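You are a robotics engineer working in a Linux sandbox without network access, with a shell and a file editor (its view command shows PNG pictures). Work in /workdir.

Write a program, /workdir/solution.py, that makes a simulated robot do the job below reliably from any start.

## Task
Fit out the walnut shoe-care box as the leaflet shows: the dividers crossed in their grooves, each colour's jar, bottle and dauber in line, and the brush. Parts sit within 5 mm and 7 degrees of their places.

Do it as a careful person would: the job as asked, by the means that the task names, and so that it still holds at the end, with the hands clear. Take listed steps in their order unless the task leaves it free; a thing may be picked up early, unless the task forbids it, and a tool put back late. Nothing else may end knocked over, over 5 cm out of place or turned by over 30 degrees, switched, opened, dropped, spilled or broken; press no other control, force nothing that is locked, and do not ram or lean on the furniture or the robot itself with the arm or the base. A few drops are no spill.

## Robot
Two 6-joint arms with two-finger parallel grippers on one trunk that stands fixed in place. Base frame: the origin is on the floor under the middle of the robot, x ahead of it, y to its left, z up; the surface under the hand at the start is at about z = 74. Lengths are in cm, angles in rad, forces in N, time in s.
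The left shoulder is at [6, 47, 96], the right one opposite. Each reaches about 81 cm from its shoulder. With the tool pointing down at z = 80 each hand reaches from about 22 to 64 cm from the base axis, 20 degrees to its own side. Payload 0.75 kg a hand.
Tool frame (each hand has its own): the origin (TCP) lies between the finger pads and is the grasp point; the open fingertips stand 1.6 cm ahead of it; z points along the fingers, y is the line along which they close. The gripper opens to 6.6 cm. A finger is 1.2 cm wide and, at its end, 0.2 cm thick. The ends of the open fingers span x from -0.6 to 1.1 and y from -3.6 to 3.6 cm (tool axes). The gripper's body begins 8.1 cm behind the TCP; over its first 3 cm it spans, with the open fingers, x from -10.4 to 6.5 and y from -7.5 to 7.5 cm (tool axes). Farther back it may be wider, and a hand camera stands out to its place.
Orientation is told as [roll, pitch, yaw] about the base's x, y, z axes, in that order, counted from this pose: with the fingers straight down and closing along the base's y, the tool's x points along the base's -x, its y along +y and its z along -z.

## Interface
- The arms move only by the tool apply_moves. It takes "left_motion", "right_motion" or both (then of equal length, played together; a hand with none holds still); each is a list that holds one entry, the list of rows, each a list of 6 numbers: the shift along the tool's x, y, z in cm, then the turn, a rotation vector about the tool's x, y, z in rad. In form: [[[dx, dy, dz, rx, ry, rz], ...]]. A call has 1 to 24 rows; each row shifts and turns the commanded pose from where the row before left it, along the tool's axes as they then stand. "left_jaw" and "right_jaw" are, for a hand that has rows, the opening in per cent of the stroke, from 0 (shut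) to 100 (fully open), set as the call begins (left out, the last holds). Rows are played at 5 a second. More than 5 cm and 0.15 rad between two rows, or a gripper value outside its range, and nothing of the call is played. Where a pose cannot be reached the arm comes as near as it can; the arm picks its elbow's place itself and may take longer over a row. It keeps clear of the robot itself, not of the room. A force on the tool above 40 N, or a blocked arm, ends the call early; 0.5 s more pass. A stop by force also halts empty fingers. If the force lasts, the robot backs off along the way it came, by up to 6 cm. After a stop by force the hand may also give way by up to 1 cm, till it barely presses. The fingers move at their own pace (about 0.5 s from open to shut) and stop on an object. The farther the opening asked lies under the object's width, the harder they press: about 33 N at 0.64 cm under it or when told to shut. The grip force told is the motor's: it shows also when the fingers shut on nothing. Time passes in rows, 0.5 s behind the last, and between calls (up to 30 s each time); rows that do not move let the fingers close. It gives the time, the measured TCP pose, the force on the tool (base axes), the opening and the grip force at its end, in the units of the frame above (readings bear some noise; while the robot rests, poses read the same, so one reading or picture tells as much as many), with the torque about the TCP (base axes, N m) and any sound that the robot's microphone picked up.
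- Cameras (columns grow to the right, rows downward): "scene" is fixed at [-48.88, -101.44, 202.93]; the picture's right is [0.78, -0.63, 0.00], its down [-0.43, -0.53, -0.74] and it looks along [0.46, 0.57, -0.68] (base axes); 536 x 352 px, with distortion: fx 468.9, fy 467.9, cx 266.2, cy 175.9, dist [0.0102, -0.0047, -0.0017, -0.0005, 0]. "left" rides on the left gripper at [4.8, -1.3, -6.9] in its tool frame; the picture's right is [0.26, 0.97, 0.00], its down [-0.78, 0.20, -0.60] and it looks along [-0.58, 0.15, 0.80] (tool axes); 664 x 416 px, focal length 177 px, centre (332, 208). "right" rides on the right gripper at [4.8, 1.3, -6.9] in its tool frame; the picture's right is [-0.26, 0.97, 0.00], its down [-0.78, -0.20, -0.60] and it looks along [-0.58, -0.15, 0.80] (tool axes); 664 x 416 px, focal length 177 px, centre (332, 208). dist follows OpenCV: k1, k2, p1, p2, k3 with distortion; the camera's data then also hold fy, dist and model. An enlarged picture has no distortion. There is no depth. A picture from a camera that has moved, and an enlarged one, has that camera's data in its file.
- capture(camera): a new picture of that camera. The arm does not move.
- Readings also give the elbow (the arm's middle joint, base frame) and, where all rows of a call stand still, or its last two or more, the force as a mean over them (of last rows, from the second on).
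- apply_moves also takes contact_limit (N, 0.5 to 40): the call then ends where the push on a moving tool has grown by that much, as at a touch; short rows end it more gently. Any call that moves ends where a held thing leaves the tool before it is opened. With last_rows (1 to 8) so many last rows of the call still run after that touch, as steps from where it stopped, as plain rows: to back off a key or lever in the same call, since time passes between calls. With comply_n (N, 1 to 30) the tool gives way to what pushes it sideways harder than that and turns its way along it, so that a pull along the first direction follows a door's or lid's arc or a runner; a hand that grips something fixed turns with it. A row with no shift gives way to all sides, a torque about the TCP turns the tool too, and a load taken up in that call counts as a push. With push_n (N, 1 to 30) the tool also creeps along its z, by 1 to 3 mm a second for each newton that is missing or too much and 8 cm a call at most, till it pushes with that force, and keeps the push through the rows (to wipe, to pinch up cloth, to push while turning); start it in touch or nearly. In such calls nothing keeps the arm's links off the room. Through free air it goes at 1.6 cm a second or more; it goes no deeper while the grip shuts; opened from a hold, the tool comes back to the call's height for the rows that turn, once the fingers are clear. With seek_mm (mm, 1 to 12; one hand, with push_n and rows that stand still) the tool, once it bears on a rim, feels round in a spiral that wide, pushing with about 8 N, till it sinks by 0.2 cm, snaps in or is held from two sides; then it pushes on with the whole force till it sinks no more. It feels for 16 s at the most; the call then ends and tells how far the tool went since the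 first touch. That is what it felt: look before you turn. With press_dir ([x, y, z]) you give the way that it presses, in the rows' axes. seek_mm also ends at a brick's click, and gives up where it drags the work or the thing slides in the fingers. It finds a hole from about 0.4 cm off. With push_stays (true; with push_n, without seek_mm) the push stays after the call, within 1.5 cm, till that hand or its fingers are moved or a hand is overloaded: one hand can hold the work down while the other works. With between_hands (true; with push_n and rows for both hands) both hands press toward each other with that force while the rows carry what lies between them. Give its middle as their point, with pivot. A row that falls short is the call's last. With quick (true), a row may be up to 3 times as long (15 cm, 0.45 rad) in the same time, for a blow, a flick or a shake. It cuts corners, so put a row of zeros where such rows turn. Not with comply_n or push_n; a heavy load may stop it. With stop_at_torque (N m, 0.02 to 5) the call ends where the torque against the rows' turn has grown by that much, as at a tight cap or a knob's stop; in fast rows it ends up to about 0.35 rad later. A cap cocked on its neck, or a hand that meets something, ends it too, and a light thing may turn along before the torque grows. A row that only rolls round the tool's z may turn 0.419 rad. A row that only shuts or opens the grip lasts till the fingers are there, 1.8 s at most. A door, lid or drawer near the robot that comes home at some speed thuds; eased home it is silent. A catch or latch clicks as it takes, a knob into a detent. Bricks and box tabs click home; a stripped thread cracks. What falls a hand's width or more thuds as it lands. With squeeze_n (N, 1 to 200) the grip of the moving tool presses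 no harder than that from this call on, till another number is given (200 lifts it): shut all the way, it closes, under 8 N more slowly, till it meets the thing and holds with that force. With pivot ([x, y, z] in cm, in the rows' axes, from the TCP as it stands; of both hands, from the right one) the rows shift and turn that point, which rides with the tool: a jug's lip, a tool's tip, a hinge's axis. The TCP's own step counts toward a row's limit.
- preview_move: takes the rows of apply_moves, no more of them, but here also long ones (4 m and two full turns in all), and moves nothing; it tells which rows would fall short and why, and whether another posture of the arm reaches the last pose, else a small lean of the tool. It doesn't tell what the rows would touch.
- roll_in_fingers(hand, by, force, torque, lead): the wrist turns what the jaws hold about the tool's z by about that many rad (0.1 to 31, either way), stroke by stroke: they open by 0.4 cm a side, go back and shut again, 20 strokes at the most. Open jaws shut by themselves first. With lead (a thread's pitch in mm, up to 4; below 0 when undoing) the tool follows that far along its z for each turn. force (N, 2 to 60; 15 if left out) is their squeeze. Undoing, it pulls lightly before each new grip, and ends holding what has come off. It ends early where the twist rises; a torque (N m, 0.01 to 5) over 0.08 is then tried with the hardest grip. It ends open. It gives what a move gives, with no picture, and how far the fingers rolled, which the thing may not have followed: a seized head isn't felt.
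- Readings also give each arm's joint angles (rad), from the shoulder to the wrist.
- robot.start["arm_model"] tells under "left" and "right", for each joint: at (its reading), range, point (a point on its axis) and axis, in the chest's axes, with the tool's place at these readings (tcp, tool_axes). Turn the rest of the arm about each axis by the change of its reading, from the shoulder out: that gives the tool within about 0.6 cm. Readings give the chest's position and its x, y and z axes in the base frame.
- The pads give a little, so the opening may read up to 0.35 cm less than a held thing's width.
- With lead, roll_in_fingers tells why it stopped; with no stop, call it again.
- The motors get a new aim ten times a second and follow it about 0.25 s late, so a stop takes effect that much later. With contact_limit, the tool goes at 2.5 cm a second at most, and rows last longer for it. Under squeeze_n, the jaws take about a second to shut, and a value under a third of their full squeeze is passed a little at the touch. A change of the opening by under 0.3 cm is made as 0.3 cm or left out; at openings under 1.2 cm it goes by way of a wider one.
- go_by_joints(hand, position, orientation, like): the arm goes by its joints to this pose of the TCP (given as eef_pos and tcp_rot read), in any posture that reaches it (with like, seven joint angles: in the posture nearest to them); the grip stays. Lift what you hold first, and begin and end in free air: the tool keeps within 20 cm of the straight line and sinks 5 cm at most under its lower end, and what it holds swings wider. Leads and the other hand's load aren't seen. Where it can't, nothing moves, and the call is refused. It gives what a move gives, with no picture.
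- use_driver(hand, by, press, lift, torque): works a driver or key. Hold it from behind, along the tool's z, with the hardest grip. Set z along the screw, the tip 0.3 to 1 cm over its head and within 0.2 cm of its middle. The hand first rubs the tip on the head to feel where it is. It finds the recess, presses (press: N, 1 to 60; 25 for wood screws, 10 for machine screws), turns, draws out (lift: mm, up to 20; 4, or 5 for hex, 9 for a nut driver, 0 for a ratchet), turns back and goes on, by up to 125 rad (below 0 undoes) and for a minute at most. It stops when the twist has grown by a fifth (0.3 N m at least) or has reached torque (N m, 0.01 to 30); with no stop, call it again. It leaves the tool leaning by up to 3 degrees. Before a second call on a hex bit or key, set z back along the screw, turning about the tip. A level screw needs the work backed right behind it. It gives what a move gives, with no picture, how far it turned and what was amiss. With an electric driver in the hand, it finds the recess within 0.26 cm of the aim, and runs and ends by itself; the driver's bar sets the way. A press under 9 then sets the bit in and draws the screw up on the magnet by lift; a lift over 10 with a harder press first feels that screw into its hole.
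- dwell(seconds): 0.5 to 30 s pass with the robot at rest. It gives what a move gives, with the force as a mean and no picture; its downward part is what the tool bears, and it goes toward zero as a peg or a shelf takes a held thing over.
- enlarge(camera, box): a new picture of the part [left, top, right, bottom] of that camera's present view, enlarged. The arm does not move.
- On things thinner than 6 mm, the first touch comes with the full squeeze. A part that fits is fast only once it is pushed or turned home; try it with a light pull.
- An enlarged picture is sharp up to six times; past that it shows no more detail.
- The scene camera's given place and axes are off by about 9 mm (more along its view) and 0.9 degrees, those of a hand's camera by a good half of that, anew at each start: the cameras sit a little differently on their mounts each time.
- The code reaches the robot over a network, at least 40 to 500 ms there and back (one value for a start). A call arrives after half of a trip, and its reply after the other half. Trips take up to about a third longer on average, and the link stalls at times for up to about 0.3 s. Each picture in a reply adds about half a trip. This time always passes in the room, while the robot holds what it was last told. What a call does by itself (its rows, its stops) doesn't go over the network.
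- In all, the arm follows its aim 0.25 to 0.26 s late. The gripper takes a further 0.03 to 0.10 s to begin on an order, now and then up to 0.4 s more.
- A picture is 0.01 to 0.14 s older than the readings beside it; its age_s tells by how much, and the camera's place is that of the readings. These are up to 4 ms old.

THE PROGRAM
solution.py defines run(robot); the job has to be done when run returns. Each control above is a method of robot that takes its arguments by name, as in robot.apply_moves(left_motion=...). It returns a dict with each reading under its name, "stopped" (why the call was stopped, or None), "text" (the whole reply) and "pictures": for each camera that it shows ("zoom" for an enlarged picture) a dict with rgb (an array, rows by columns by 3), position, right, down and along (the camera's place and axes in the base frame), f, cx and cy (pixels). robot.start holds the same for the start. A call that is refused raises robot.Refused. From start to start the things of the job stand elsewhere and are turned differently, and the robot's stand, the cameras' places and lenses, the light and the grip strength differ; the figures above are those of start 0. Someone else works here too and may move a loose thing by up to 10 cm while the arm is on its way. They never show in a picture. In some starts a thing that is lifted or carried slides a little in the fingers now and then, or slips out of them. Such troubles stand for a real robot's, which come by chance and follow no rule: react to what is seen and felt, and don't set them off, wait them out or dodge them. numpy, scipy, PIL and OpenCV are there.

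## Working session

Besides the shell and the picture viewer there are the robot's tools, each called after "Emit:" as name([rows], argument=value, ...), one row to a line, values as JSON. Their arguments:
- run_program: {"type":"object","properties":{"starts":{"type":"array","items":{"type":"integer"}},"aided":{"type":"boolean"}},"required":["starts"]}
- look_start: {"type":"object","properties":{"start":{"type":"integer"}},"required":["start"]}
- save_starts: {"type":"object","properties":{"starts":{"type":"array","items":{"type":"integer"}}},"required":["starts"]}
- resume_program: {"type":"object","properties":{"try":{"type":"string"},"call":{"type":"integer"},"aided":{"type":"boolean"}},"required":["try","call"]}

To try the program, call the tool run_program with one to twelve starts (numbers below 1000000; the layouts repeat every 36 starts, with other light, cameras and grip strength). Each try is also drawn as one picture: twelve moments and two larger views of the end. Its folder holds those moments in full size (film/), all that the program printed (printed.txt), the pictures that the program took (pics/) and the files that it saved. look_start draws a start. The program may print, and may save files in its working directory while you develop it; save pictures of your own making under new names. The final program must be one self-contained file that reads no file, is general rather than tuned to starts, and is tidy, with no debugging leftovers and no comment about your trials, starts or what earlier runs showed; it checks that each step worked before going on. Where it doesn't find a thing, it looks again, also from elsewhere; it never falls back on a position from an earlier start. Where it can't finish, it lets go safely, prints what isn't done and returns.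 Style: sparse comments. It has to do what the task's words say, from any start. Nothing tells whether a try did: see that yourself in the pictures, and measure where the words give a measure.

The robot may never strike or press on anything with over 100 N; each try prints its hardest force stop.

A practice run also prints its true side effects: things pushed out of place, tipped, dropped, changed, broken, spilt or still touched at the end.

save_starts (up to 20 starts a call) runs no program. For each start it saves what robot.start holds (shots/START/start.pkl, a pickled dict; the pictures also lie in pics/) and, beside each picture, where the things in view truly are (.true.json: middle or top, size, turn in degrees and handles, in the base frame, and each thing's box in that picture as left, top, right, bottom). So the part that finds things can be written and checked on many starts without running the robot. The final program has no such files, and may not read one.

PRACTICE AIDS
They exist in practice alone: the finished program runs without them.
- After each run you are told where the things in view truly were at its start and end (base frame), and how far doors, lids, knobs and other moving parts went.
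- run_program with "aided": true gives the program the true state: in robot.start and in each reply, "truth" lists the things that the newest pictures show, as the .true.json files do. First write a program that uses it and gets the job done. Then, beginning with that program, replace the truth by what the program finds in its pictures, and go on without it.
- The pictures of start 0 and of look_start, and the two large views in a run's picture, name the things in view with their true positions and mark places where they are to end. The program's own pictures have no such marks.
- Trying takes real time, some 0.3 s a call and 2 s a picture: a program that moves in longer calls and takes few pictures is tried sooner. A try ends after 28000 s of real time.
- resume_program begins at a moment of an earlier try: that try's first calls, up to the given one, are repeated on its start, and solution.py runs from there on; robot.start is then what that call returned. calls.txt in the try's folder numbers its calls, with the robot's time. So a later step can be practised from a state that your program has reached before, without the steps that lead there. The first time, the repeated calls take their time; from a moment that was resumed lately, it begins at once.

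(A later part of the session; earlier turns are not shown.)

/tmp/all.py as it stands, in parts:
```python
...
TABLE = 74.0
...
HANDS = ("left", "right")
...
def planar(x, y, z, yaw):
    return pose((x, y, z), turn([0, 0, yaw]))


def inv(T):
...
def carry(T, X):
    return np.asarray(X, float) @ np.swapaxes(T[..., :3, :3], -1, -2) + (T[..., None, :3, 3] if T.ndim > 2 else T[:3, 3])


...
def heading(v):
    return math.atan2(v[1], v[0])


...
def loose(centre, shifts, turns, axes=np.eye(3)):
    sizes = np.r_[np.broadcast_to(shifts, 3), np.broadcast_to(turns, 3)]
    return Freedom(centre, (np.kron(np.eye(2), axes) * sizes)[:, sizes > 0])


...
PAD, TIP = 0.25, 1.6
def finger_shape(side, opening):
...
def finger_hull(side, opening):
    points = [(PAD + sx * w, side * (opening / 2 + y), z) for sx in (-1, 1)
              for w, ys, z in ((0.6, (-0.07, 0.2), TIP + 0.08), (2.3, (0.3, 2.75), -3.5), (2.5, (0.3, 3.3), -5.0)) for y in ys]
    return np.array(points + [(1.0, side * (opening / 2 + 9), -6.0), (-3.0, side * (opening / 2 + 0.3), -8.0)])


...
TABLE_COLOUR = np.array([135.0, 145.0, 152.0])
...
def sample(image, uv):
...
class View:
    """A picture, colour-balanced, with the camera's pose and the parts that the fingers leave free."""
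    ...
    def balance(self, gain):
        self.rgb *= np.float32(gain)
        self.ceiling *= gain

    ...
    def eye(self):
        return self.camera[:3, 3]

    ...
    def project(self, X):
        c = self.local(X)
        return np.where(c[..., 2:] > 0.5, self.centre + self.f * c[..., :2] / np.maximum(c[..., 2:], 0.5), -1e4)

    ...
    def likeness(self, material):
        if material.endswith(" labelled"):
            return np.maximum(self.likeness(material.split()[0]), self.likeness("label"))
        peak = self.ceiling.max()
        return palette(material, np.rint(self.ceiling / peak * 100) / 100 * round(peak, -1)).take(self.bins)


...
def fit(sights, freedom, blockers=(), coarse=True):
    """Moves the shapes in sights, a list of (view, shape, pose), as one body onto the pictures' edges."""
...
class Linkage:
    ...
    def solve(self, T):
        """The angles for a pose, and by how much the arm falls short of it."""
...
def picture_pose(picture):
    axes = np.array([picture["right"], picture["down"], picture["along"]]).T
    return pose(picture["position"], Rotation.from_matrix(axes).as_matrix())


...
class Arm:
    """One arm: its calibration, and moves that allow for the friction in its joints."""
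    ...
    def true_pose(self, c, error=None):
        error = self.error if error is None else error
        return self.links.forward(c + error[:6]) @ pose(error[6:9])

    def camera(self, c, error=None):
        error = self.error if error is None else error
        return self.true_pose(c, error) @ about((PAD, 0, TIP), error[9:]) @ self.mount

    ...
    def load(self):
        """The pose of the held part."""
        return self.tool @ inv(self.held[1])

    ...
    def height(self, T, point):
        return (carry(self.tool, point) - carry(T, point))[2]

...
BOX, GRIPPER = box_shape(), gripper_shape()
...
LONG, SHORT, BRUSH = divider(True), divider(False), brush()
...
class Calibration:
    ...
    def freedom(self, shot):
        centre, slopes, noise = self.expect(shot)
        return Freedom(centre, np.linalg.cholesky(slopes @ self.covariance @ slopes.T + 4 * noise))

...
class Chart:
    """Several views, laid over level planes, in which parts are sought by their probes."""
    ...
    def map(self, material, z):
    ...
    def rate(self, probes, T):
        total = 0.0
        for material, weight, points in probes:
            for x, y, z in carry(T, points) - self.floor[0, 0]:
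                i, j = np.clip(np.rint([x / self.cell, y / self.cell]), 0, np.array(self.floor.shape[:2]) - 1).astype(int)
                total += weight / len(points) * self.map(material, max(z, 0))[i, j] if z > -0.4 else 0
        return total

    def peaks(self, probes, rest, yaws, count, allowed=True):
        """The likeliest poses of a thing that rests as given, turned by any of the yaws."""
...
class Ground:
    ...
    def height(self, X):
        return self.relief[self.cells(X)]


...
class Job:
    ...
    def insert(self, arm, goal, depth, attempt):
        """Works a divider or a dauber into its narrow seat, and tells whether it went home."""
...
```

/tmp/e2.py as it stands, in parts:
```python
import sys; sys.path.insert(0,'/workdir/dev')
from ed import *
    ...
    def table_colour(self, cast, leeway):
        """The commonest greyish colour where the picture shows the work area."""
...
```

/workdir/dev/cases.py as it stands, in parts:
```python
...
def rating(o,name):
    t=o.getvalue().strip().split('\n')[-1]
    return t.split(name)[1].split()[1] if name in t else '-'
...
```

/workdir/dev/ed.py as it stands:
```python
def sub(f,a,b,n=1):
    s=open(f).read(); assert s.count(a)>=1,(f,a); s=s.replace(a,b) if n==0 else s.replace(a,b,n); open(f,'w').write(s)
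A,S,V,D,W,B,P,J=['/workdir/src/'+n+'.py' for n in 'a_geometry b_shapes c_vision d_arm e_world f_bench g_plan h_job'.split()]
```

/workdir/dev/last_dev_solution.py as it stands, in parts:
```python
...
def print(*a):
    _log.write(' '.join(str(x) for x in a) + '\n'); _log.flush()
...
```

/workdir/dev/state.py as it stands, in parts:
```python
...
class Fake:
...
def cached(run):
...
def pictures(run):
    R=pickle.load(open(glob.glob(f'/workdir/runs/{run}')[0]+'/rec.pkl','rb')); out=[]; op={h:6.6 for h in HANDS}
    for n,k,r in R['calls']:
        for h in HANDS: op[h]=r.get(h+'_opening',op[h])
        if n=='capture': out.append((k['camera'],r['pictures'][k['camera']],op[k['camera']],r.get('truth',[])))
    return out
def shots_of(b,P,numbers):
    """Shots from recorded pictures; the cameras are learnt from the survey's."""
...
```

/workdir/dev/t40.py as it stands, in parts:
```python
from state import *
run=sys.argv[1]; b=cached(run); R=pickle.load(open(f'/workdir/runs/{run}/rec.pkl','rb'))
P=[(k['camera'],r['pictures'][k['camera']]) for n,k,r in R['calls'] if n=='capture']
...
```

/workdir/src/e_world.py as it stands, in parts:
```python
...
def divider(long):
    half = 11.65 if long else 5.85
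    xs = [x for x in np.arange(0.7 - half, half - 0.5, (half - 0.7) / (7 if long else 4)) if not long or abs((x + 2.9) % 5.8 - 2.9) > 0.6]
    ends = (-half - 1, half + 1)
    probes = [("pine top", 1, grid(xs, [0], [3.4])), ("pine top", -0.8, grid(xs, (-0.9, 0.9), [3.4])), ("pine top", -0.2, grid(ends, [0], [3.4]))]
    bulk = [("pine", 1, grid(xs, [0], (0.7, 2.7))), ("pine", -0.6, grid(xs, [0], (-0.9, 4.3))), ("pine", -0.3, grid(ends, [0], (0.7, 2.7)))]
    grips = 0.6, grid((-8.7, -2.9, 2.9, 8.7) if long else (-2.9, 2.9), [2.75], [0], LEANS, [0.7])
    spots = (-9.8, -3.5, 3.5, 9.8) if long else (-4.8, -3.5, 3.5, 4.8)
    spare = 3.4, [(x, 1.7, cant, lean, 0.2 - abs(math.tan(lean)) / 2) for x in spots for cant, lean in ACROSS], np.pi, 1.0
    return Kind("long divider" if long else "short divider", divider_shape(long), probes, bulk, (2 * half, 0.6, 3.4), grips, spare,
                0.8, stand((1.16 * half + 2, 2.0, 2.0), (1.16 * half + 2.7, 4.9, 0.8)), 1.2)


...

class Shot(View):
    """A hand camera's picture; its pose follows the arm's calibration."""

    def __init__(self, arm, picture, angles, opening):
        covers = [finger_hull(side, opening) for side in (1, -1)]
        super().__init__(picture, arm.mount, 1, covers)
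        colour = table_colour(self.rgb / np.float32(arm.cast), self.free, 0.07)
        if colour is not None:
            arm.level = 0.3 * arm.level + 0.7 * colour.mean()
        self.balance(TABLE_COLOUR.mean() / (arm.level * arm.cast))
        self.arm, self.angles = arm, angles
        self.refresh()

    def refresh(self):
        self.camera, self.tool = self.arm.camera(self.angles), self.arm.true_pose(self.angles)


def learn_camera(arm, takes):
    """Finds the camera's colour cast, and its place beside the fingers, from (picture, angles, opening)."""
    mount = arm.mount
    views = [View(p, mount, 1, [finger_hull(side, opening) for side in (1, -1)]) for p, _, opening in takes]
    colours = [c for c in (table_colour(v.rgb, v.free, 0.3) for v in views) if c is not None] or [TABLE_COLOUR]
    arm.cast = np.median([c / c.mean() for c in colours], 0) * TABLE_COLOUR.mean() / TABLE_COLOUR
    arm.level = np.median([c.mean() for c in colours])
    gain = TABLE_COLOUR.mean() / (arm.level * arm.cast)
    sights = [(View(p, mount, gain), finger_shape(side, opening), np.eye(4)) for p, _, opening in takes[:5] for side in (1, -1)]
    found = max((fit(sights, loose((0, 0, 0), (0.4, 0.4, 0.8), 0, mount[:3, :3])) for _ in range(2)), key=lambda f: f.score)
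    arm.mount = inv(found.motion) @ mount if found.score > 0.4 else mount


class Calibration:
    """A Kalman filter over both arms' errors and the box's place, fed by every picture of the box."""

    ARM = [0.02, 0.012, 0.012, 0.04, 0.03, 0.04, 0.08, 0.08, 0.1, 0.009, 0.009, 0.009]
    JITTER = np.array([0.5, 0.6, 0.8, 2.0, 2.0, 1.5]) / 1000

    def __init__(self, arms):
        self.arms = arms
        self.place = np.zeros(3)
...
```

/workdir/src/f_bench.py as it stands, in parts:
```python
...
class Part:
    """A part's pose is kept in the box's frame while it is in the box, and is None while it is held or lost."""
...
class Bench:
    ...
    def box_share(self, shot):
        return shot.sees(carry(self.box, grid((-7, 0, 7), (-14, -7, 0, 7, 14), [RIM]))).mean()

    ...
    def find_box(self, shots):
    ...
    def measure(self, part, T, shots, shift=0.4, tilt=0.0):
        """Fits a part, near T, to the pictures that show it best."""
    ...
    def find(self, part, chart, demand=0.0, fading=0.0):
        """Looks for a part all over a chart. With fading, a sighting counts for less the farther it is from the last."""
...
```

```bash
cd /workdir; python3 dev/judge.py '040_*' | grep -v "find " | cut -c1-140; grep -E "find" runs/040_start2062/log.txt | head -24 | cut -c1-110; grep -E "find" runs/040_start2031/log.txt | head -40 | cut -c1-110; python3 dev/pics.py 040_start2062 7 8 9 10 11 12 e=0 s=0.7 c=3 2>&1 | tail -3
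```

```text
== 040_start2030 | The box is fitted out.
    212 STOP 271 stopped in row 8 (right hand): the held thing left the tool; the commanded pose is now the measured one
    213 MISHAP stopped in row 8 (right hand): the held thing left the tool; the commanded pose is now the measured one opening 0.0 [40.6 -
    worst [(0.22, 'blue tint bottle', 0), (0.24, 'brown tint bottle', 0)] max tilt 0 13
== 040_start2031 | The box is fitted out.
    224 MISHAP the black bottle isn't where it was opening 6.59 [69.5 13.9 86.8]
    worst [(0.31, 'brown tint bottle', 0), (25.14, 'blue dauber', 8)] max tilt 8 14
== 040_start2062 | Not in place: short divider, short divider, black jar, brown jar, red jar, blue jar, black bottle, b
    78 MISHAP the box isn't where it was opening 6.61 [ 49.6 -27.   98.5]
    229 MISHAP the box isn't where it was opening 6.58 [ 34.6 -61.4  92.3]
    428 STOP 564 stopped in row 14 (left hand): the force on the tool passed its limit at 46 N (the readings are from after the stop); the
    429 MISHAP stopped in row 14 (left hand): the force on the tool passed its limit at 46 N (the readings are from after the stop); the c
    430 STOP 566 stopped in row 5 (left hand): the force on the tool passed its limit at 40 N (the readings are from after the stop); the 
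    431 MISHAP stopped in row 5 (left hand): the force on the tool passed its limit at 40 N (the readings are from after the stop); the co
    worst [(44.1, 'blue polish jar', 0), (44.69, 'black dauber', 0)] max tilt 0 13
== 040_start2096 | The box is fitted out.
    266 MISHAP the black bottle isn't where it was opening 6.59 [38.1 32.  86.9]
    worst [(0.34, 'brown polish jar', 0), (21.39, 'blue dauber', 0)] max tilt 0 14
== 040_start2098 | The box is fitted out.
    worst [(0.27, 'blue polish jar', 0), (26.9, 'blue dauber', 0)] max tilt 0 14
== 040_start2105 | The box is fitted out.
    400 MISHAP the box isn't where it was opening 3.93 [ 44.5 -19.4  85.5]
    worst [(0.43, 'red tint bottle', 0), (0.44, 'red polish jar', 0)] max tilt 0 13
== 040_start2133 | The box is fitted out.
    166 STOP 219 stopped in row 8 (left hand): the held thing left the tool; the commanded pose is now the measured one
    167 MISHAP stopped in row 8 (left hand): the held thing left the tool; the commanded pose is now the measured one opening 0.0 [42.7  9
    worst [(0.39, 'blue tint bottle', 0), (21.69, 'blue dauber', 0)] max tilt 0 14
== 040_start2136 | The box is fitted out.
    139 STOP 161 stopped in row 8 (left hand): the held thing left the tool; the commanded pose is now the measured one
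    140 MISHAP stopped in row 8 (left hand): the held thing left the tool; the commanded pose is now the measured one opening 2.98 [33.9 1
    worst [(0.2, 'brown tint bottle', 0), (0.25, 'brown polish jar', 0)] max tilt 0 13
== 040_start2137 | The box is fitted out.
    worst [(0.33, 'black tint bottle', 0), (22.38, 'buffing brush', 0)] max tilt 0 15
== 040_start2143 | The box is fitted out.
    worst [(0.31, 'red polish jar', 0), (0.32, 'blue polish jar', 0)] max tilt 0 13
   find long divider 1 0.9 0 [ 38.38 -15.6   76.49   0.     0.     1.  ]
   find short divider 1 0.78 0 [ 39.28 -21.68  76.46   0.     0.     1.  ]
   find short divider 1 0.78 0 [ 39.28 -21.69  76.45   0.     0.     1.  ]
   find short divider 1 0.77 0 [ 39.28 -21.67  76.46   0.     0.     1.  ]
   find black bottle 1 1.75 0 [43.91 14.57 78.16  0.    0.    1.  ]
   find brown bottle 1 1.49 0 [63.94  2.29 78.16  0.    0.    1.  ]
   find red bottle 1 1.69 0 [36.82 27.43 78.21  0.    0.    1.  ]
   find blue bottle 1 1.87 0 [52.25 13.76 78.11  0.    0.    1.  ]
   find black jar 1 1.76 0 [ 65.48 -19.91  76.56   0.     0.     1.  ]
   find brown jar 1 1.56 0 [35.74  9.82 76.61  0.    0.    1.  ]
   find red jar 1 1.51 0 [ 66.72 -12.05  76.5    0.     0.     1.  ]
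   find blue jar 1 1.87 0 [70.29 20.66 76.61  0.    0.    1.  ]
   find black dauber 1 1.86 0 [ 65.34 -43.94  79.71   0.     0.     1.  ]
   find brown dauber 1 1.66 0 [ 56.85 -43.93  79.77   0.     0.     1.  ]
   find red dauber 1 1.3 0 [ 52.7  -44.02  79.75   0.     0.     1.  ]
   find blue dauber 1 1.36 0 [ 61.14 -44.    79.72   0.     0.     1.  ]
   find brush 1 1.28 0 [ 60.66 -31.71  76.52   0.     0.     1.  ]
   find long divider 1 1.74 0 [ 38.48 -15.67  76.46   0.     0.     1.  ]
   find short divider 1 1.3 0 [ 38.71 -33.75  76.49   0.     0.     1.  ]
   find short divider 1 1.19 0 [ 38.7  -33.75  76.49   0.     0.     1.  ]
   find short divider 1 1.09 0 [ 38.7  -33.75  76.49   0.     0.     1.  ]
   find short divider 1 0.88 0 [ 39.86 -37.79  76.51   0.     0.     1.  ]
   find short divider 1 1.18 0 [ 39.79 -37.77  76.52   0.     0.     1.  ]
   find short divider 1 1.18 0 [ 39.79 -37.77  76.52   0.     0.     1.  ]
   find long divider 1 1.38 0 [37.19  8.88 76.57  0.    0.    1.  ]
   find short divider 1 1.29 0 [ 38.6  -17.21  76.53   0.     0.     1.  ]
   find short divider 1 1.29 0 [ 39.05 -13.    76.58   0.     0.     1.  ]
   find short divider 1 1.27 0 [ 38.12 -21.35  76.54   0.     0.     1.  ]
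   find black bottle 1 1.6 0 [69.81 13.58 78.19  0.    0.    1.  ]
   find brown bottle 1 1.57 0 [37.83 46.44 78.13  0.    0.    1.  ]
   find red bottle 1 1.83 0 [34.53 34.94 78.16  0.    0.    1.  ]
   find blue bottle 1 1.69 0 [63.55 28.76 78.13  0.    0.    1.  ]
   find black jar 1 1.68 0 [55.32 37.96 76.56  0.    0.    1.  ]
   find brown jar 1 1.75 0 [46.79 37.13 76.55  0.    0.    1.  ]
   find red jar 1 1.59 0 [72.87 39.09 76.52  0.    0.    1.  ]
   find blue jar 1 1.65 0 [44.98 27.75 76.64  0.    0.    1.  ]
   find black dauber 1 1.51 0 [ 69.01 -23.92  79.72   0.     0.     1.  ]
   find brown dauber 1 1.59 0 [ 60.65 -24.66  79.75   0.     0.     1.  ]
   find red dauber 1 1.56 0 [ 56.46 -25.05  79.76   0.     0.     1.  ]
   find blue dauber 1 1.65 0 [ 64.83 -24.32  79.7    0.     0.     1.  ]
   find brush 1 1.82 0 [ 55.23 -14.75  76.45   0.     0.     1.  ]
   find black bottle 13 1.44 0 [67.83  7.62 78.11  0.    0.    1.  ]
   find black bottle 13 1.49 0 [67.83  7.62 78.12  0.    0.    1.  ]
```

View /workdir/view/a.png

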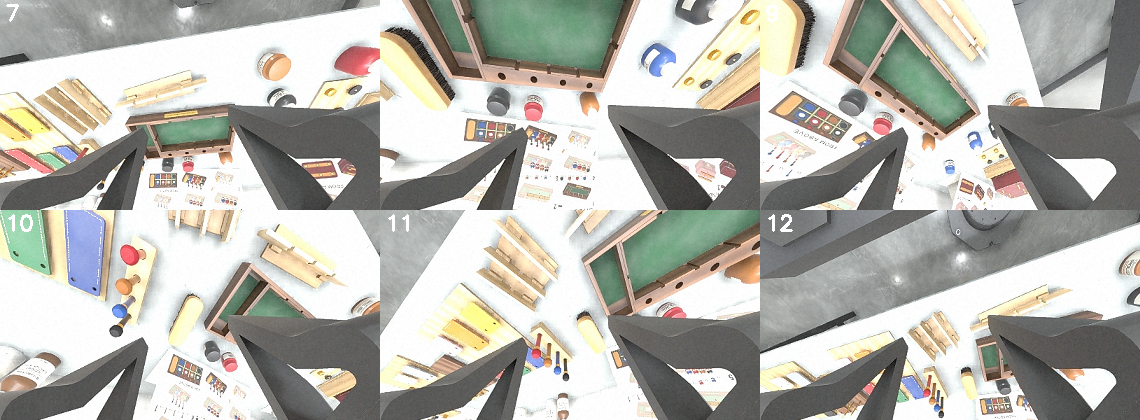

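```bash
cd /workdir/dev; python3 /tmp/e2.py; python3 - <<'E'
import sys; sys.path.insert(0,'/workdir/dev')
from ed import *
s=open(W).read()
a=s.index('class Shot'); b=s.index('class Calibration')
s=s[:a]+'''class Shot(View):
    """A hand camera's picture, colour-balanced; its pose follows the arm's calibration."""

    def __init__(self, arm, picture, angles, opening):
        super().__init__(picture, arm.camera(angles), finger_hulls(opening))
        colour = self.table_colour(arm.cast, 0.07)
        if colour is not None:
            arm.level = 0.3 * arm.level + 0.7 * colour.mean()
        self.balance(arm.level * arm.cast * TABLE_COLOUR / TABLE_COLOUR.mean())
        self.arm, self.angles = arm, angles
        self.refresh()

    def refresh(self):
        self.camera, self.tool = self.arm.camera(self.angles), self.arm.true_pose(self.angles)


def learn_camera(arm, takes):
    """Finds the camera's colour cast, and its place beside the fingers, from (picture, angles, opening)."""
    mount = arm.mount
    views = [View(picture, arm.camera(angles), finger_hulls(opening)) for picture, angles, opening in takes]
    colours = [c for c in (view.table_colour(1, 0.3) for view in views) if c is not None] or [TABLE_COLOUR]
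    arm.cast = np.median([c / c.mean() for c in colours], 0) * TABLE_COLOUR.mean() / TABLE_COLOUR
    arm.level = np.median([c.mean() for c in colours])
    sights = []
    for picture, _, opening in takes[:5]:
        view = View(picture, mount)
        view.balance(arm.level * arm.cast * TABLE_COLOUR / TABLE_COLOUR.mean())
        sights += [(view, finger_shape(side, opening), np.eye(4)) for side in (1, -1)]
    found = max((fit(sights, loose((0, 0, 0), (0.4, 0.4, 0.8), 0, mount[:3, :3])) for _ in range(2)), key=lambda f: f.score)
    arm.mount = inv(found.motion) @ mount if found.score > 0.4 else mount


'''+s[b:]
s=s.replace('''super().__init__(picture, arm.camera(angles), finger_hulls(opening))''','''super().__init__(picture, arm.camera(angles), finger_hulls(arm, angles, opening))''')
s=s.replace('View(picture, arm.camera(angles), finger_hulls(opening))','View(picture, arm.camera(angles), finger_hulls(arm, angles, opening))')
s=s.replace('class Shot(View):','''def finger_hulls(arm, angles, opening):
    return [carry(arm.camera(angles) @ inv(arm.mount), finger_hull(side, opening)) for side in (1, -1)]


class Shot(View):''')
open(W,'w').write(s)
E
cat > t57.py <<'E'
from cases import *
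rows=[]
for d in sorted(glob.glob('/workdir/runs/040_*')+glob.glob('/workdir/runs/031_*')+glob.glob('/workdir/runs/029_*')):
    run=d[14:]; R=pickle.load(open(d+'/rec.pkl','rb')); P=pictures(run)
    for h,first in zip(HANDS,(0,6)):
        arm=Arm(Fake(R['start']),h); out=[]
        for k in range(first,first+6):
            p=dict(P[k][1],rgb=cv2.imdecode(P[k][1]['rgb'],1)); c=arm.links.solve(picture_pose(p)@inv(arm.given_mount))[0]
            v=View(p,arm.camera(c),finger_hulls(arm,c,6.6)); t=v.table_colour(1,0.3)
            w=View(p,arm.mount)
            X=np.array([(PAD+x,s*(3.3+0.1),TIP-dd) for s in (1,-1) for dd in np.arange(1,4,0.3) for x in (0.2,0.5)])
            f=np.median(sample(w.rgb,w.project(X)),0)
            out.append(np.r_[t if t is not None else [np.nan]*3,f])
        out=np.array(out); m=np.nanmedian(out,0)
        print(run[4:],h[0],m[:3].round(),out[:,:3].mean(1).round(),m[3:].round(),(m[:3]/m[3:]).round(2))
E
python3 t57.py
```

```text
start45 l [151. 151. 141.] [141. 139. 156. 139. 161. 154.] [35. 32. 29.] [4.32 4.67 4.81]
start45 r [126. 129. 124.] [130. 126. 128. 127. 116. 117.] [34. 31. 29.] [3.72 4.12 4.25]
start54 l [142. 146. 140.] [152. 138. 135. 138. 150. 148.] [36. 34. 31.] [3.96 4.26 4.52]
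start54 r [144. 149. 145.] [146. 134. 146. 151. 140. 161.] [41. 39. 35.] [3.5  3.82 4.14]
start57 l [152. 157. 154.] [166. 142. 155. 158. 145. 154.] [40. 39. 37.] [3.83 4.07 4.2 ]
start57 r [128. 136. 134.] [140. 132. 133. 139. 129. 127.] [37. 37. 34.] [3.44 3.7  3.95]
start58 l [133. 134. 130.] [129. 129. 128. 139. 135. 138.] [35. 32. 29.] [3.78 4.13 4.42]
start58 r [135. 140. 137.] [131. 140. 132. 135. 157. 151.] [33. 33. 31.] [4.05 4.22 4.36]
start60 l [158. 146. 129.] [154. 157. 136. 148. 141. 135.] [35. 30. 25.] [4.44 4.84 5.08]
start60 r [139. 137. 124.] [135. 142. 128. 145. 132. 130.] [33. 30. 25.] [4.23 4.6  4.94]
start61 l [144. 141. 139.] [153. 138. 142. 139. 168. 141.] [36. 33. 32.] [3.95 4.28 4.32]
start61 r [122. 123. 124.] [121. 125. 133. 134. 121. 102.] [27. 25. 25.] [4.57 4.93 5.07]
start69 l [129. 131. 125.] [133. 125. 122. 148. 124. 135.] [36. 34. 31.] [3.61 3.82 3.99]
start69 r [118. 117. 113.] [112. 118. 114. 126. 113. 125.] [31. 28. 26.] [3.84 4.24 4.3 ]
start70 l [116. 122. 120.] [131. 118. 124. 119. 119. 120.] [32. 33. 31.] [3.64 3.7  3.86]
start70 r [120. 123. 118.] [120. 119. 136. 129. 119. 121.] [30. 29. 27.] [3.94 4.28 4.31]
start1005 l [191. 181. 178.] [183. 180. 187. 184. 169. 193.] [53. 47. 46.] [3.61 3.84 3.89]
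start1005 r [144. 147. 141.] [150. 142. 142. 145. 127. 146.] [37. 36. 33.] [3.89 4.12 4.23]
start2030 l [105. 104.  96.] [106. 101. 102.  95.  98. 103.] [42. 40. 36.] [2.51 2.58 2.66]
start2030 r [109. 110. 104.] [104. 110. 114. 104. 124. 103.] [26. 24. 22.] [4.2  4.63 4.81]
start2031 l [178. 173. 162.] [178. 169. 183. 170. 161. 172.] [51. 47. 42.] [3.49 3.7  3.85]
start2031 r [198. 197. 180.] [194. 193. 178. 190. 190. 194.] [76. 72. 65.] [2.61 2.72 2.77]
start2062 l [133. 139. 140.] [140. 128. 129. 138. 136. 139.] [33. 33. 32.] [4.05 4.25 4.39]
start2062 r [248. 250. 249.] [251. 250. 247. 247. 248. 251.] [70. 70. 69.] [3.53 3.55 3.63]
start2096 l [126. 124. 122.] [120. 126. 122. 126. 125. 123.] [26. 24. 23.] [4.85 5.2  5.34]
start2096 r [141. 150. 155.] [155. 147. 162. 151. 131. 133.] [30. 31. 32.] [4.65 4.81 4.91]
start2098 l [85. 85. 82.] [89. 78. 86. 82. 81. 85.] [18. 16. 14.] [4.84 5.36 5.72]
start2098 r [137. 137. 130.] [143. 132. 134. 135. 121. 149.] [38. 35. 31.] [3.64 3.92 4.17]
start2105 l [167. 162. 149.] [159. 152. 164. 149. 160. 170.] [44. 39. 34.] [3.84 4.19 4.42]
start2105 r [189. 175. 158.] [171. 177. 166. 165. 179. 179.] [50. 44. 40.] [3.75 3.97 3.98]
start2133 l [132. 129. 115.] [112. 119. 128. 122. 130. 137.] [39. 36. 31.] [3.36 3.61 3.73]
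start2133 r [109. 110. 102.] [106. 108.  96. 114. 108.  94.] [26. 24. 22.] [4.17 4.57 4.7 ]
start2136 l [155. 144. 126.] [141. 150. 135. 142. 141. 143.] [37. 32. 27.] [4.21 4.47 4.65]
start2136 r [145. 140. 129.] [141. 135. 146. 132. 129. 141.] [18. 16. 15.] [7.94 8.58 8.55]
start2137 l [110. 119. 119.] [126. 117. 122. 111. 113. 116.] [23. 24. 24.] [4.79 5.03 5.06]
start2137 r [107. 124. 134.] [125. 132. 117. 119. 120. 123.] [25. 29. 31.] [4.31 4.32 4.33]
start2143 l [162. 163. 162.] [189. 159. 159. 169. 148. 165.] [44. 42. 40.] [3.7  3.91 4.02]
start2143 r [170. 167. 163.] [184. 161. 167. 166. 172. 160.] [47. 43. 41.] [3.59 3.85 3.96]
```

```bash
cd /workdir/dev; rm -f cache/03[1-9]* cache/04*; cat > t53.py <<'E'
from cases import *
# survey margins (rating - sure) from a run's pictures, checked against the truth
for run in sys.argv[1:]:
    o=io.StringIO(); R=pickle.load(open(f'/workdir/runs/{run}/rec.pkl','rb')); P=pictures(run); b=Bench(Fake(R['start']))
    with contextlib.redirect_stdout(o):
        b.learnt=1
        def take(k):
            hand,p,opening,_=P[k-1]; arm=b.arms[HANDS.index(hand)]
            return dict(p,rgb=cv2.imdecode(p['rgb'],1)),arm.links.solve(picture_pose(p)@inv(arm.given_mount))[0],opening
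        for arm,first in zip(b.arms,(1,7)): learn_camera(arm,[take(k) for k in range(first,first+6)])
        shots=shots_of(b,P,range(1,21)); b.find_box(shots)
        for v in shots: v.refresh()
        chart=Chart(shots)
    box={h:[] for h in HANDS}
    for s in shots:
        if b.box_share(s)>0.3: box[s.arm.hand].append(fit([(s,BOX,b.box)],b.calibration.freedom(s)).weakest)
    D={}
    for k in range(20):
        for t in P[k][3]: D[t['name'],tuple(np.round(t['centre']))]=t
    tb=[t for t in D.values() if 'box' in t['name']]
    off=b.box@inv(planar(*tb[0]['centre'][:2],TABLE,np.radians(tb[0]['yaw']+90))) if tb else None
    out=[]
    for p in b.parts:
        s=io.StringIO()
        with contextlib.redirect_stdout(s): b.find(p,chart)
        ts=[t for t in D.values() if t['name'].replace(' polish','').replace(' tint','').replace('buffing ','')==p.kind.name]
        bad=ts and min(np.linalg.norm(carry(off,t['centre'])-p.last) for t in ts)>1.2
        r=rating(s,p.kind.name); out.append('%3d'%(100*(float(r if r!='-' else 0)-p.kind.sure))+('!' if bad else ' '))
    print('%-5s'%run[9:],''.join(out),'box',' '.join('%.2f/%.2f'%(np.median(v),np.min(v)) for v in box.values()),flush=True)
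E
ls ../runs | grep -E "^(031|040|029)" > /tmp/set1; (python3 t53.py $(sed -n '1~2p' /tmp/set1) > /tmp/a1 & python3 t53.py $(sed -n '2~2p' /tmp/set1) > /tmp/a2; wait); sort /tmp/a1 /tmp/a2 | tee /tmp/base53
```

```text
1005   32  50  42  41  41  58  62  44  34  51  26  47  41  24  31  42  60  box 0.68/0.61 0.72/0.54
2030   44  36  31  31  50  38  38  38  32  37  35  42  28  32  12  28  64  box 0.74/0.63 0.64/0.59
2031   27  17  17  11  34  35  58  38  39  47  29  34  43  49  40  53  55  box 0.60/0.56 0.70/0.60
2062   -2 -10!-10!-10! 49  23  47  59  43  41  38  57  75  42  51  33  30  box 0.71/0.61 0.68/0.64
2096   43  54  46  46  42  32  57  52  29  36  26  39  34  26  27  29  52  box 0.63/0.55 0.67/0.58
2098   42  40  31  29  54  37  61  64  43  42  37  48  63  25  11  21  55  box 0.66/0.63 0.64/0.60
2105   16  17  16   9  41  21  38  38  30  44  29  36  35  33  30  17  25  box 0.59/0.52 0.60/0.50
2133   64  44  46  60  60  44  58  74  33  46  42  49  37  31   0  42  67  box 0.71/0.59 0.72/0.67
2136   31  43  40  37  68  46  64  53  41  43  31  42  29  27  11  31  60  box 0.67/0.61 0.69/0.62
2137   51  44  47  47  56  52  36  69  40  38  48  55  20  20  15  27  69  box 0.76/0.71 0.73/0.71
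2143   20  29  29  25  46  44  37  32  37  39  46  44  47  27  14  27  46  box 0.66/0.50 0.73/0.68
45     48  41  42  41  61  40  47  62  34  46  48  44  43  35   9  42  48  box 0.71/0.57 0.63/0.57
54     46  42  51  49  48  60  67  42  37  52  31  52  33  39  41  39  44  box 0.73/0.67 0.68/0.57
57     57  33  40  38  57  48  51  39  32  39  39  35  34  12   8  52  59  box 0.63/0.54 0.70/0.68
58     53  51  42  44  30  52  57  57  44  43  33  54  43  30   9  31  60  box 0.71/0.61 0.69/0.65
60     46  58  58  37  62  47  53  34  44  47  36  47  26  15  18  20  63  box 0.69/0.59 0.71/0.63
61     47  53  44  29  49  37  44  57  42  36  34  46  30  28   5  11  50  box 0.70/0.60 0.66/0.55
69     49  54  46  35  54  64  69  55  37  57  33  53  39   2  12  27  60  box 0.70/0.64 0.74/0.54
70     46  42  48  50  47  54  59  44  31  51  33  47  31  20   5  52  55  box 0.68/0.58 0.73/0.65
```

```bash
cd /workdir/dev; cat > t58.py <<'E'
from cases import *
run=sys.argv[1]
R=pickle.load(open(f'/workdir/runs/{run}/rec.pkl','rb')); P=pictures(run); b=Bench(Fake(R['start']))
with contextlib.redirect_stdout(io.StringIO()):
    b.learnt=1
    def take(k):
        hand,p,opening,_=P[k-1]; arm=b.arms[HANDS.index(hand)]
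        return dict(p,rgb=cv2.imdecode(p['rgb'],1)),arm.links.solve(picture_pose(p)@inv(arm.given_mount))[0],opening
    for arm,first in zip(b.arms,(1,7)): learn_camera(arm,[take(k) for k in range(first,first+6)])
    shots=shots_of(b,P,range(1,21)); b.find_box(shots)
    for v in shots: v.refresh()
    chart=Chart(shots)
M=chart.map('pine top',4.2); A=cv2.cvtColor(cv2.resize(np.uint8(M*255)[::-1,::-1],None,fx=2,fy=2,interpolation=cv2.INTER_NEAREST),cv2.COLOR_GRAY2BGR)
ims=[]
for k in (11,12):
    s=shots[k-1]; c=s.project(np.array([40.,-38,77])).astype(int); sl=np.s_[max(c[1]-60,0):max(c[1]-60,0)+120,c[0]-68:c[0]+69]
    ims+=[np.uint8(np.clip(s.rgb[sl][...,::-1]*1.3,0,255)),cv2.cvtColor(s.likeness('pine top')[sl],cv2.COLOR_GRAY2BGR),cv2.cvtColor(s.likeness('pine')[sl],cv2.COLOR_GRAY2BGR)]
B_=cv2.resize(np.vstack([np.hstack(ims[:3]),np.hstack(ims[3:])]),(A.shape[1],480))
cv2.imwrite('/workdir/view/a.png',np.vstack([A,B_]))
for kind in (LONG,SHORT):
  for l,U in chart.peaks(kind.probes,kind.rests[0].T,kind.rests[0].yaws,8): print(round(l,2),U[:3,3],np.degrees(heading(U[:3,0])).round(),round(b.measure(Part(kind),U,shots)[0],2))
for x,y in ((38.7,-33.75),(39.86,-37.8),(41,-41.8)):
    T=planar(x,y,74.8,np.radians(16)); print(chart.rate(SHORT.probes,T),b.measure(b.parts[1],T,shots)[0])
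E
python3 t58.py 040_start2062
```

```text
0.55 [ 38.4 -15.5  74.8] 98.0 0.41
0.48 [ 39.3 -22.4  74.8] 98.0 0.32
0.46 [37.5 -8.9 74.8] 98.0 0.32
0.4 [ 38.1 -13.4  74.8] 98.0 0.3
0.39 [ 38.7 -17.9  74.8] 98.0 0.28
0.38 [ 39.  -19.7  74.8] 96.0 0.27
0.36 [ 39.9 -28.1  74.8] 96.0 0.34
0.34 [36.6 -3.2 74.8] 98.0 0.22
0.52 [ 39.3 -22.1  74.8] 98.0 0.35
0.51 [37.5 -9.2 74.8] 98.0 0.36
0.5 [ 38.7 -17.   74.8] 98.0 0.35
0.49 [ 38.1 -13.4  74.8] 98.0 0.35
0.47 [ 39.  -19.4  74.8] 98.0 0.33
0.46 [ 38.4 -15.2  74.8] 98.0 0.39
0.45 [ 37.8 -11.   74.8] 98.0 0.37
0.42 [ 38.4 -33.8  74.8] 16.0 0.44
0.28080052 0.44254749813958716
0.1739377 0.4180030801045827
0.34907117 0.3876397923481595
```

View /workdir/view/a.png

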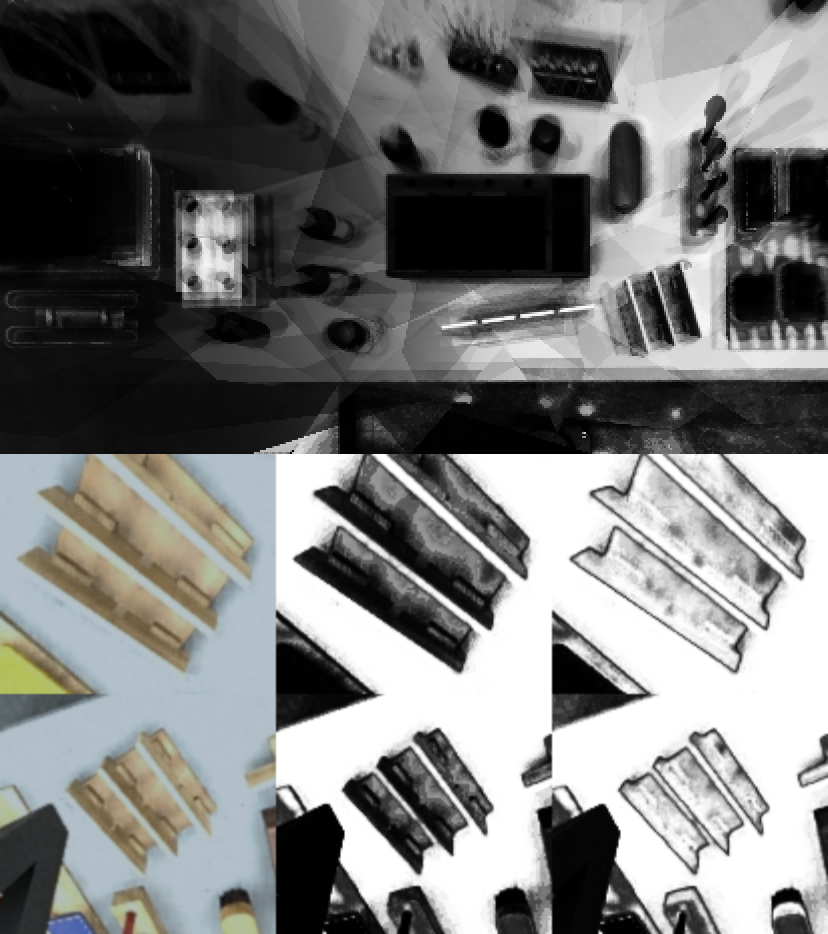

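```bash
cd /workdir; sed -n '418,440p' runs/040_start2062/log.txt | cut -c1-260; python3 - <<'E'
import pickle,numpy as np
R=pickle.load(open('runs/040_start2062/rec.pkl','rb'))
for i in range(558,570):
    n,k,r=R['calls'][i]
    if n=='apply_moves': print(i+1,[a for a in k if 'motion' in a],r['time'],'L',r['left_eef_pos'],r['left_tcp_rot'],r['left_ft_force'],r['left_elbow'],'R',r['right_eef_pos'],r['right_tcp_rot'],r['right_elbow'])
print(R['calls'][563][2]['text'][:600])
E
```

```text
   [call 545 picture 208]
   [call 547 picture 209]
   [call 549 picture 210]
   [call 552 picture 211]
   [call 554 picture 212]
   [call 556 picture 213]
   [call 558 picture 214]
   [call 560 picture 215]
   [call 562 picture 216]
   find short divider 28 0.88 0 [ 59.55 -56.49  76.75   0.24   0.07   0.97]
   STOP 564 stopped in row 14 (left hand): the force on the tool passed its limit at 46 N (the readings are from after the stop); the commanded pose is now the measured one
MISHAP stopped in row 14 (left hand): the force on the tool passed its limit at 46 N (the readings are from after the stop); the commanded pose is now the measured one opening 6.35 [46.7 53.1 88. ]
   STOP 566 stopped in row 5 (left hand): the force on the tool passed its limit at 40 N (the readings are from after the stop); the commanded pose is now the measured one
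MISHAP stopped in row 5 (left hand): the force on the tool passed its limit at 40 N (the readings are from after the stop); the commanded pose is now the measured one opening 6.61 [47.8 54.8 88.6]
   [call 569 picture 217]
   [call 571 picture 218]
   [call 573 picture 219]
   find short divider 28 1.13 0 [47.78 50.65 74.51  0.02 -1.    0.01]
   [call 576 picture 220]
   box fit 0.4 0.34 447 [-0.006  0.039 -0.1    0.001  0.     0.001]
   find short divider 28 1.02 0 [47.82 50.93 74.49  0.01 -1.   -0.  ]
   [call 579 picture 221]
   find short divider 28 1.01 0 [47.1  35.98 77.53 -0.35 -0.09  0.93]
559 ['right_motion'] 1486.1 L [31.11, 41.86, 106.07] [0.019, -0.157, -0.236] [1.4, -0.1, 0.5] [-1.31, 48.59, 125.61] R [44.8, -29.68, 99.2] [0.0, -0.234, -0.225] [14.41, -42.52, 125.01]
561 ['right_motion'] 1488.8 L [31.08, 41.87, 106.05] [0.019, -0.157, -0.236] [1.4, -0.9, 0.1] [-1.4, 48.59, 125.6] R [30.71, -29.88, 100.78] [0.0, -0.026, 0.03] [6.19, -46.91, 126.59]
563 ['right_motion'] 1498.9 L [31.04, 41.88, 106.08] [0.019, -0.159, -0.236] [1.7, -0.7, -1.0] [-1.4, 48.59, 125.6] R [30.59, -41.96, 106.07] [-0.016, -0.12, 0.227] [-1.1, -48.59, 125.7]
564 ['left_motion'] 1502.6 L [47.95, 53.1, 88.01] [-0.04, -0.033, 1.171] [2.5, -0.9, 1.5] [21.0, 49.09, 122.6] R [30.54, -42.0, 106.03] [-0.017, -0.12, 0.227] [-1.21, -48.61, 125.73]
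565 ['left_motion'] 1504.8 L [47.8, 53.14, 91.05] [-0.049, -0.038, 1.176] [-0.3, -0.6, -2.1] [19.61, 48.9, 123.41] R [30.54, -42.0, 106.04] [-0.017, -0.12, 0.227] [-1.21, -48.61, 125.73]
566 ['left_motion'] 1506.8 L [49.1, 54.79, 88.57] [-0.07, -0.035, 1.298] [3.8, 0.7, -1.4] [21.39, 49.81, 122.31] R [30.55, -42.0, 106.05] [-0.017, -0.12, 0.227] [-1.21, -48.61, 125.73]
567 ['left_motion'] 1508.9 L [48.83, 54.62, 92.74] [-0.089, -0.047, 1.295] [-0.2, 0.6, -2.7] [19.29, 49.39, 123.4] R [30.55, -42.0, 106.05] [-0.017, -0.12, 0.227] [-1.21, -48.61, 125.73]
568 ['left_motion'] 1512.2 L [50.36, 54.47, 100.07] [0.026, -0.115, 0.129] [-3.4, 0.2, -1.4] [18.79, 48.99, 123.7] R [30.55, -42.0, 106.05] [-0.017, -0.119, 0.227] [-1.21, -48.61, 125.73]
570 ['left_motion'] 1516.9 L [40.25, 53.93, 98.51] [0.426, -0.306, -1.049] [3.3, 1.3, 1.1] [3.61, 46.21, 126.48] R [30.55, -42.0, 106.06] [-0.017, -0.119, 0.227] [-1.11, -48.62, 125.7]
time: 1502.6
left_eef_pos: [47.95, 53.1, 88.01]
left_tcp_rot: [-0.04, -0.033, 1.171]
left_ft_force: [2.5, -0.9, 1.5]
left_torque: [-0.12, 0.04, -0.1]
left_opening: 6.35
left_grasp_force: 0.1
left_joint angles: [-0.141, 0.323, 0.0, 1.758, -0.009, 1.011, 1.033]
left_elbow: [21.0, 49.09, 122.6]
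right_eef_pos: [30.54, -42.0, 106.03]
right_tcp_rot: [-0.017, -0.12, 0.227]
right_ft_force: [-0.4, -1.1, -0.6]
right_torque: [0.04, -0.05, 0.01]
right_opening: 6.58
right_grasp_force: 0.0
right_joint angles: [0.215, -0.438, 0.0, 2.004, -0.016, 1.457, -0.01]
right_elbow: [-1.21, -48.61, 125.73]
left joints 
```

View /workdir/runs/040_start2062/film.png

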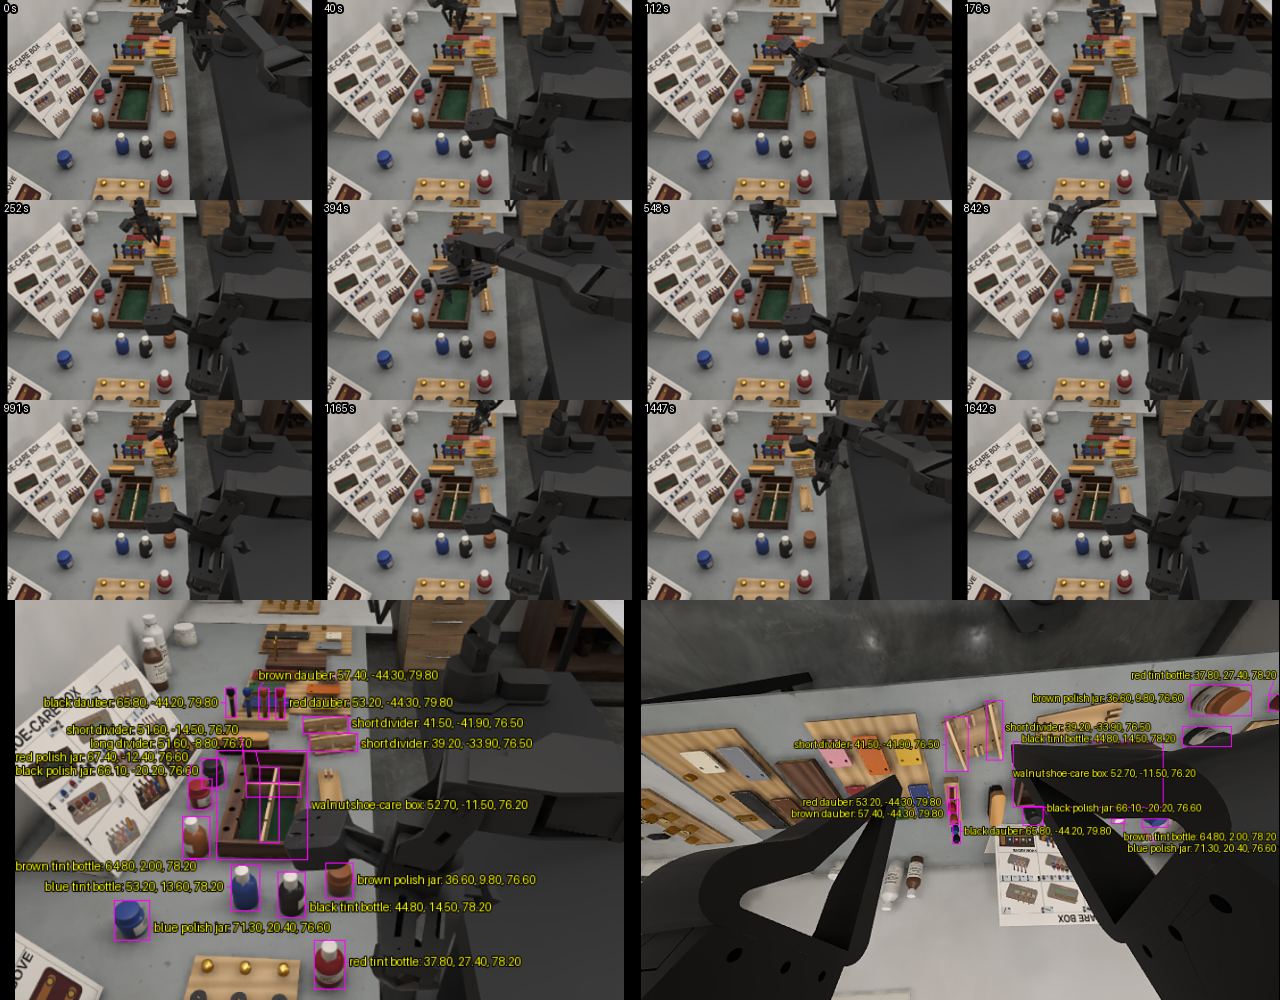

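```bash
cd /workdir/dev; cat > t59.py <<'E'
from cases import *
ims=[]
for run in sys.argv[1:]:
    b=cached(run); r=b.ground.relief
    A=cv2.applyColorMap(np.uint8(np.clip(r*16,0,255)),cv2.COLORMAP_JET)[::-1,::-1]; ims.append(cv2.resize(A,None,fx=1.4,fy=1.4,interpolation=cv2.INTER_NEAREST))
    print(run); print(b.ground.height(np.array([(x,y,0) for x in range(40,62,3) for y in range(44,64,2)],float)).reshape(8,-1).round())
P=pictures(sys.argv[1])
for k in (4,217): ims.append(cv2.resize(cv2.imdecode(P[k-1][1]['rgb'],1)[...,::-1],ims[0].shape[1::-1]))
cv2.imwrite('/workdir/view/a.png',np.vstack([np.hstack(ims[:2]),np.hstack(ims[2:])]))
E
python3 t59.py 040_start2062 040_start2098
```

```text
040_start2062
[[ 0. 10. 10. 10.  8.  8.  6.  5.  5.  3.]
 [ 0.  5.  5.  5.  5.  5.  5.  5.  5.  3.]
 [14. 14. 14. 14. 14. 14. 14. 14. 14. 14.]
 [14. 14. 14. 14. 14. 14. 14. 14. 14. 14.]
 [14. 14. 14. 14. 14. 14. 14. 14. 14. 14.]
 [14. 14. 14. 14. 14. 14. 14. 14. 14. 14.]
 [14. 14. 14. 14. 14. 14. 14. 14. 14. 14.]
 [14. 14. 14. 14. 14. 14. 14. 14. 14. 14.]]
040_start2098
[[ 0. 11. 11. 10. 10.  8.  6.  5.  5.  5.]
 [ 0.  5.  5.  5.  5.  5.  5.  5.  5.  5.]
 [14. 14. 14. 14. 14. 14. 14. 14. 14. 14.]
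 [14. 14. 14. 14. 14. 14. 14. 14. 14. 14.]
 [14. 14. 14. 14. 14. 14. 14. 14. 14. 14.]
 [14. 14. 14. 14. 14. 14. 14. 14. 14. 14.]
 [14. 14. 14. 14. 14. 14. 14. 14. 14. 14.]
 [14. 14. 14. 14. 14. 14. 14. 14. 14. 14.]]
```

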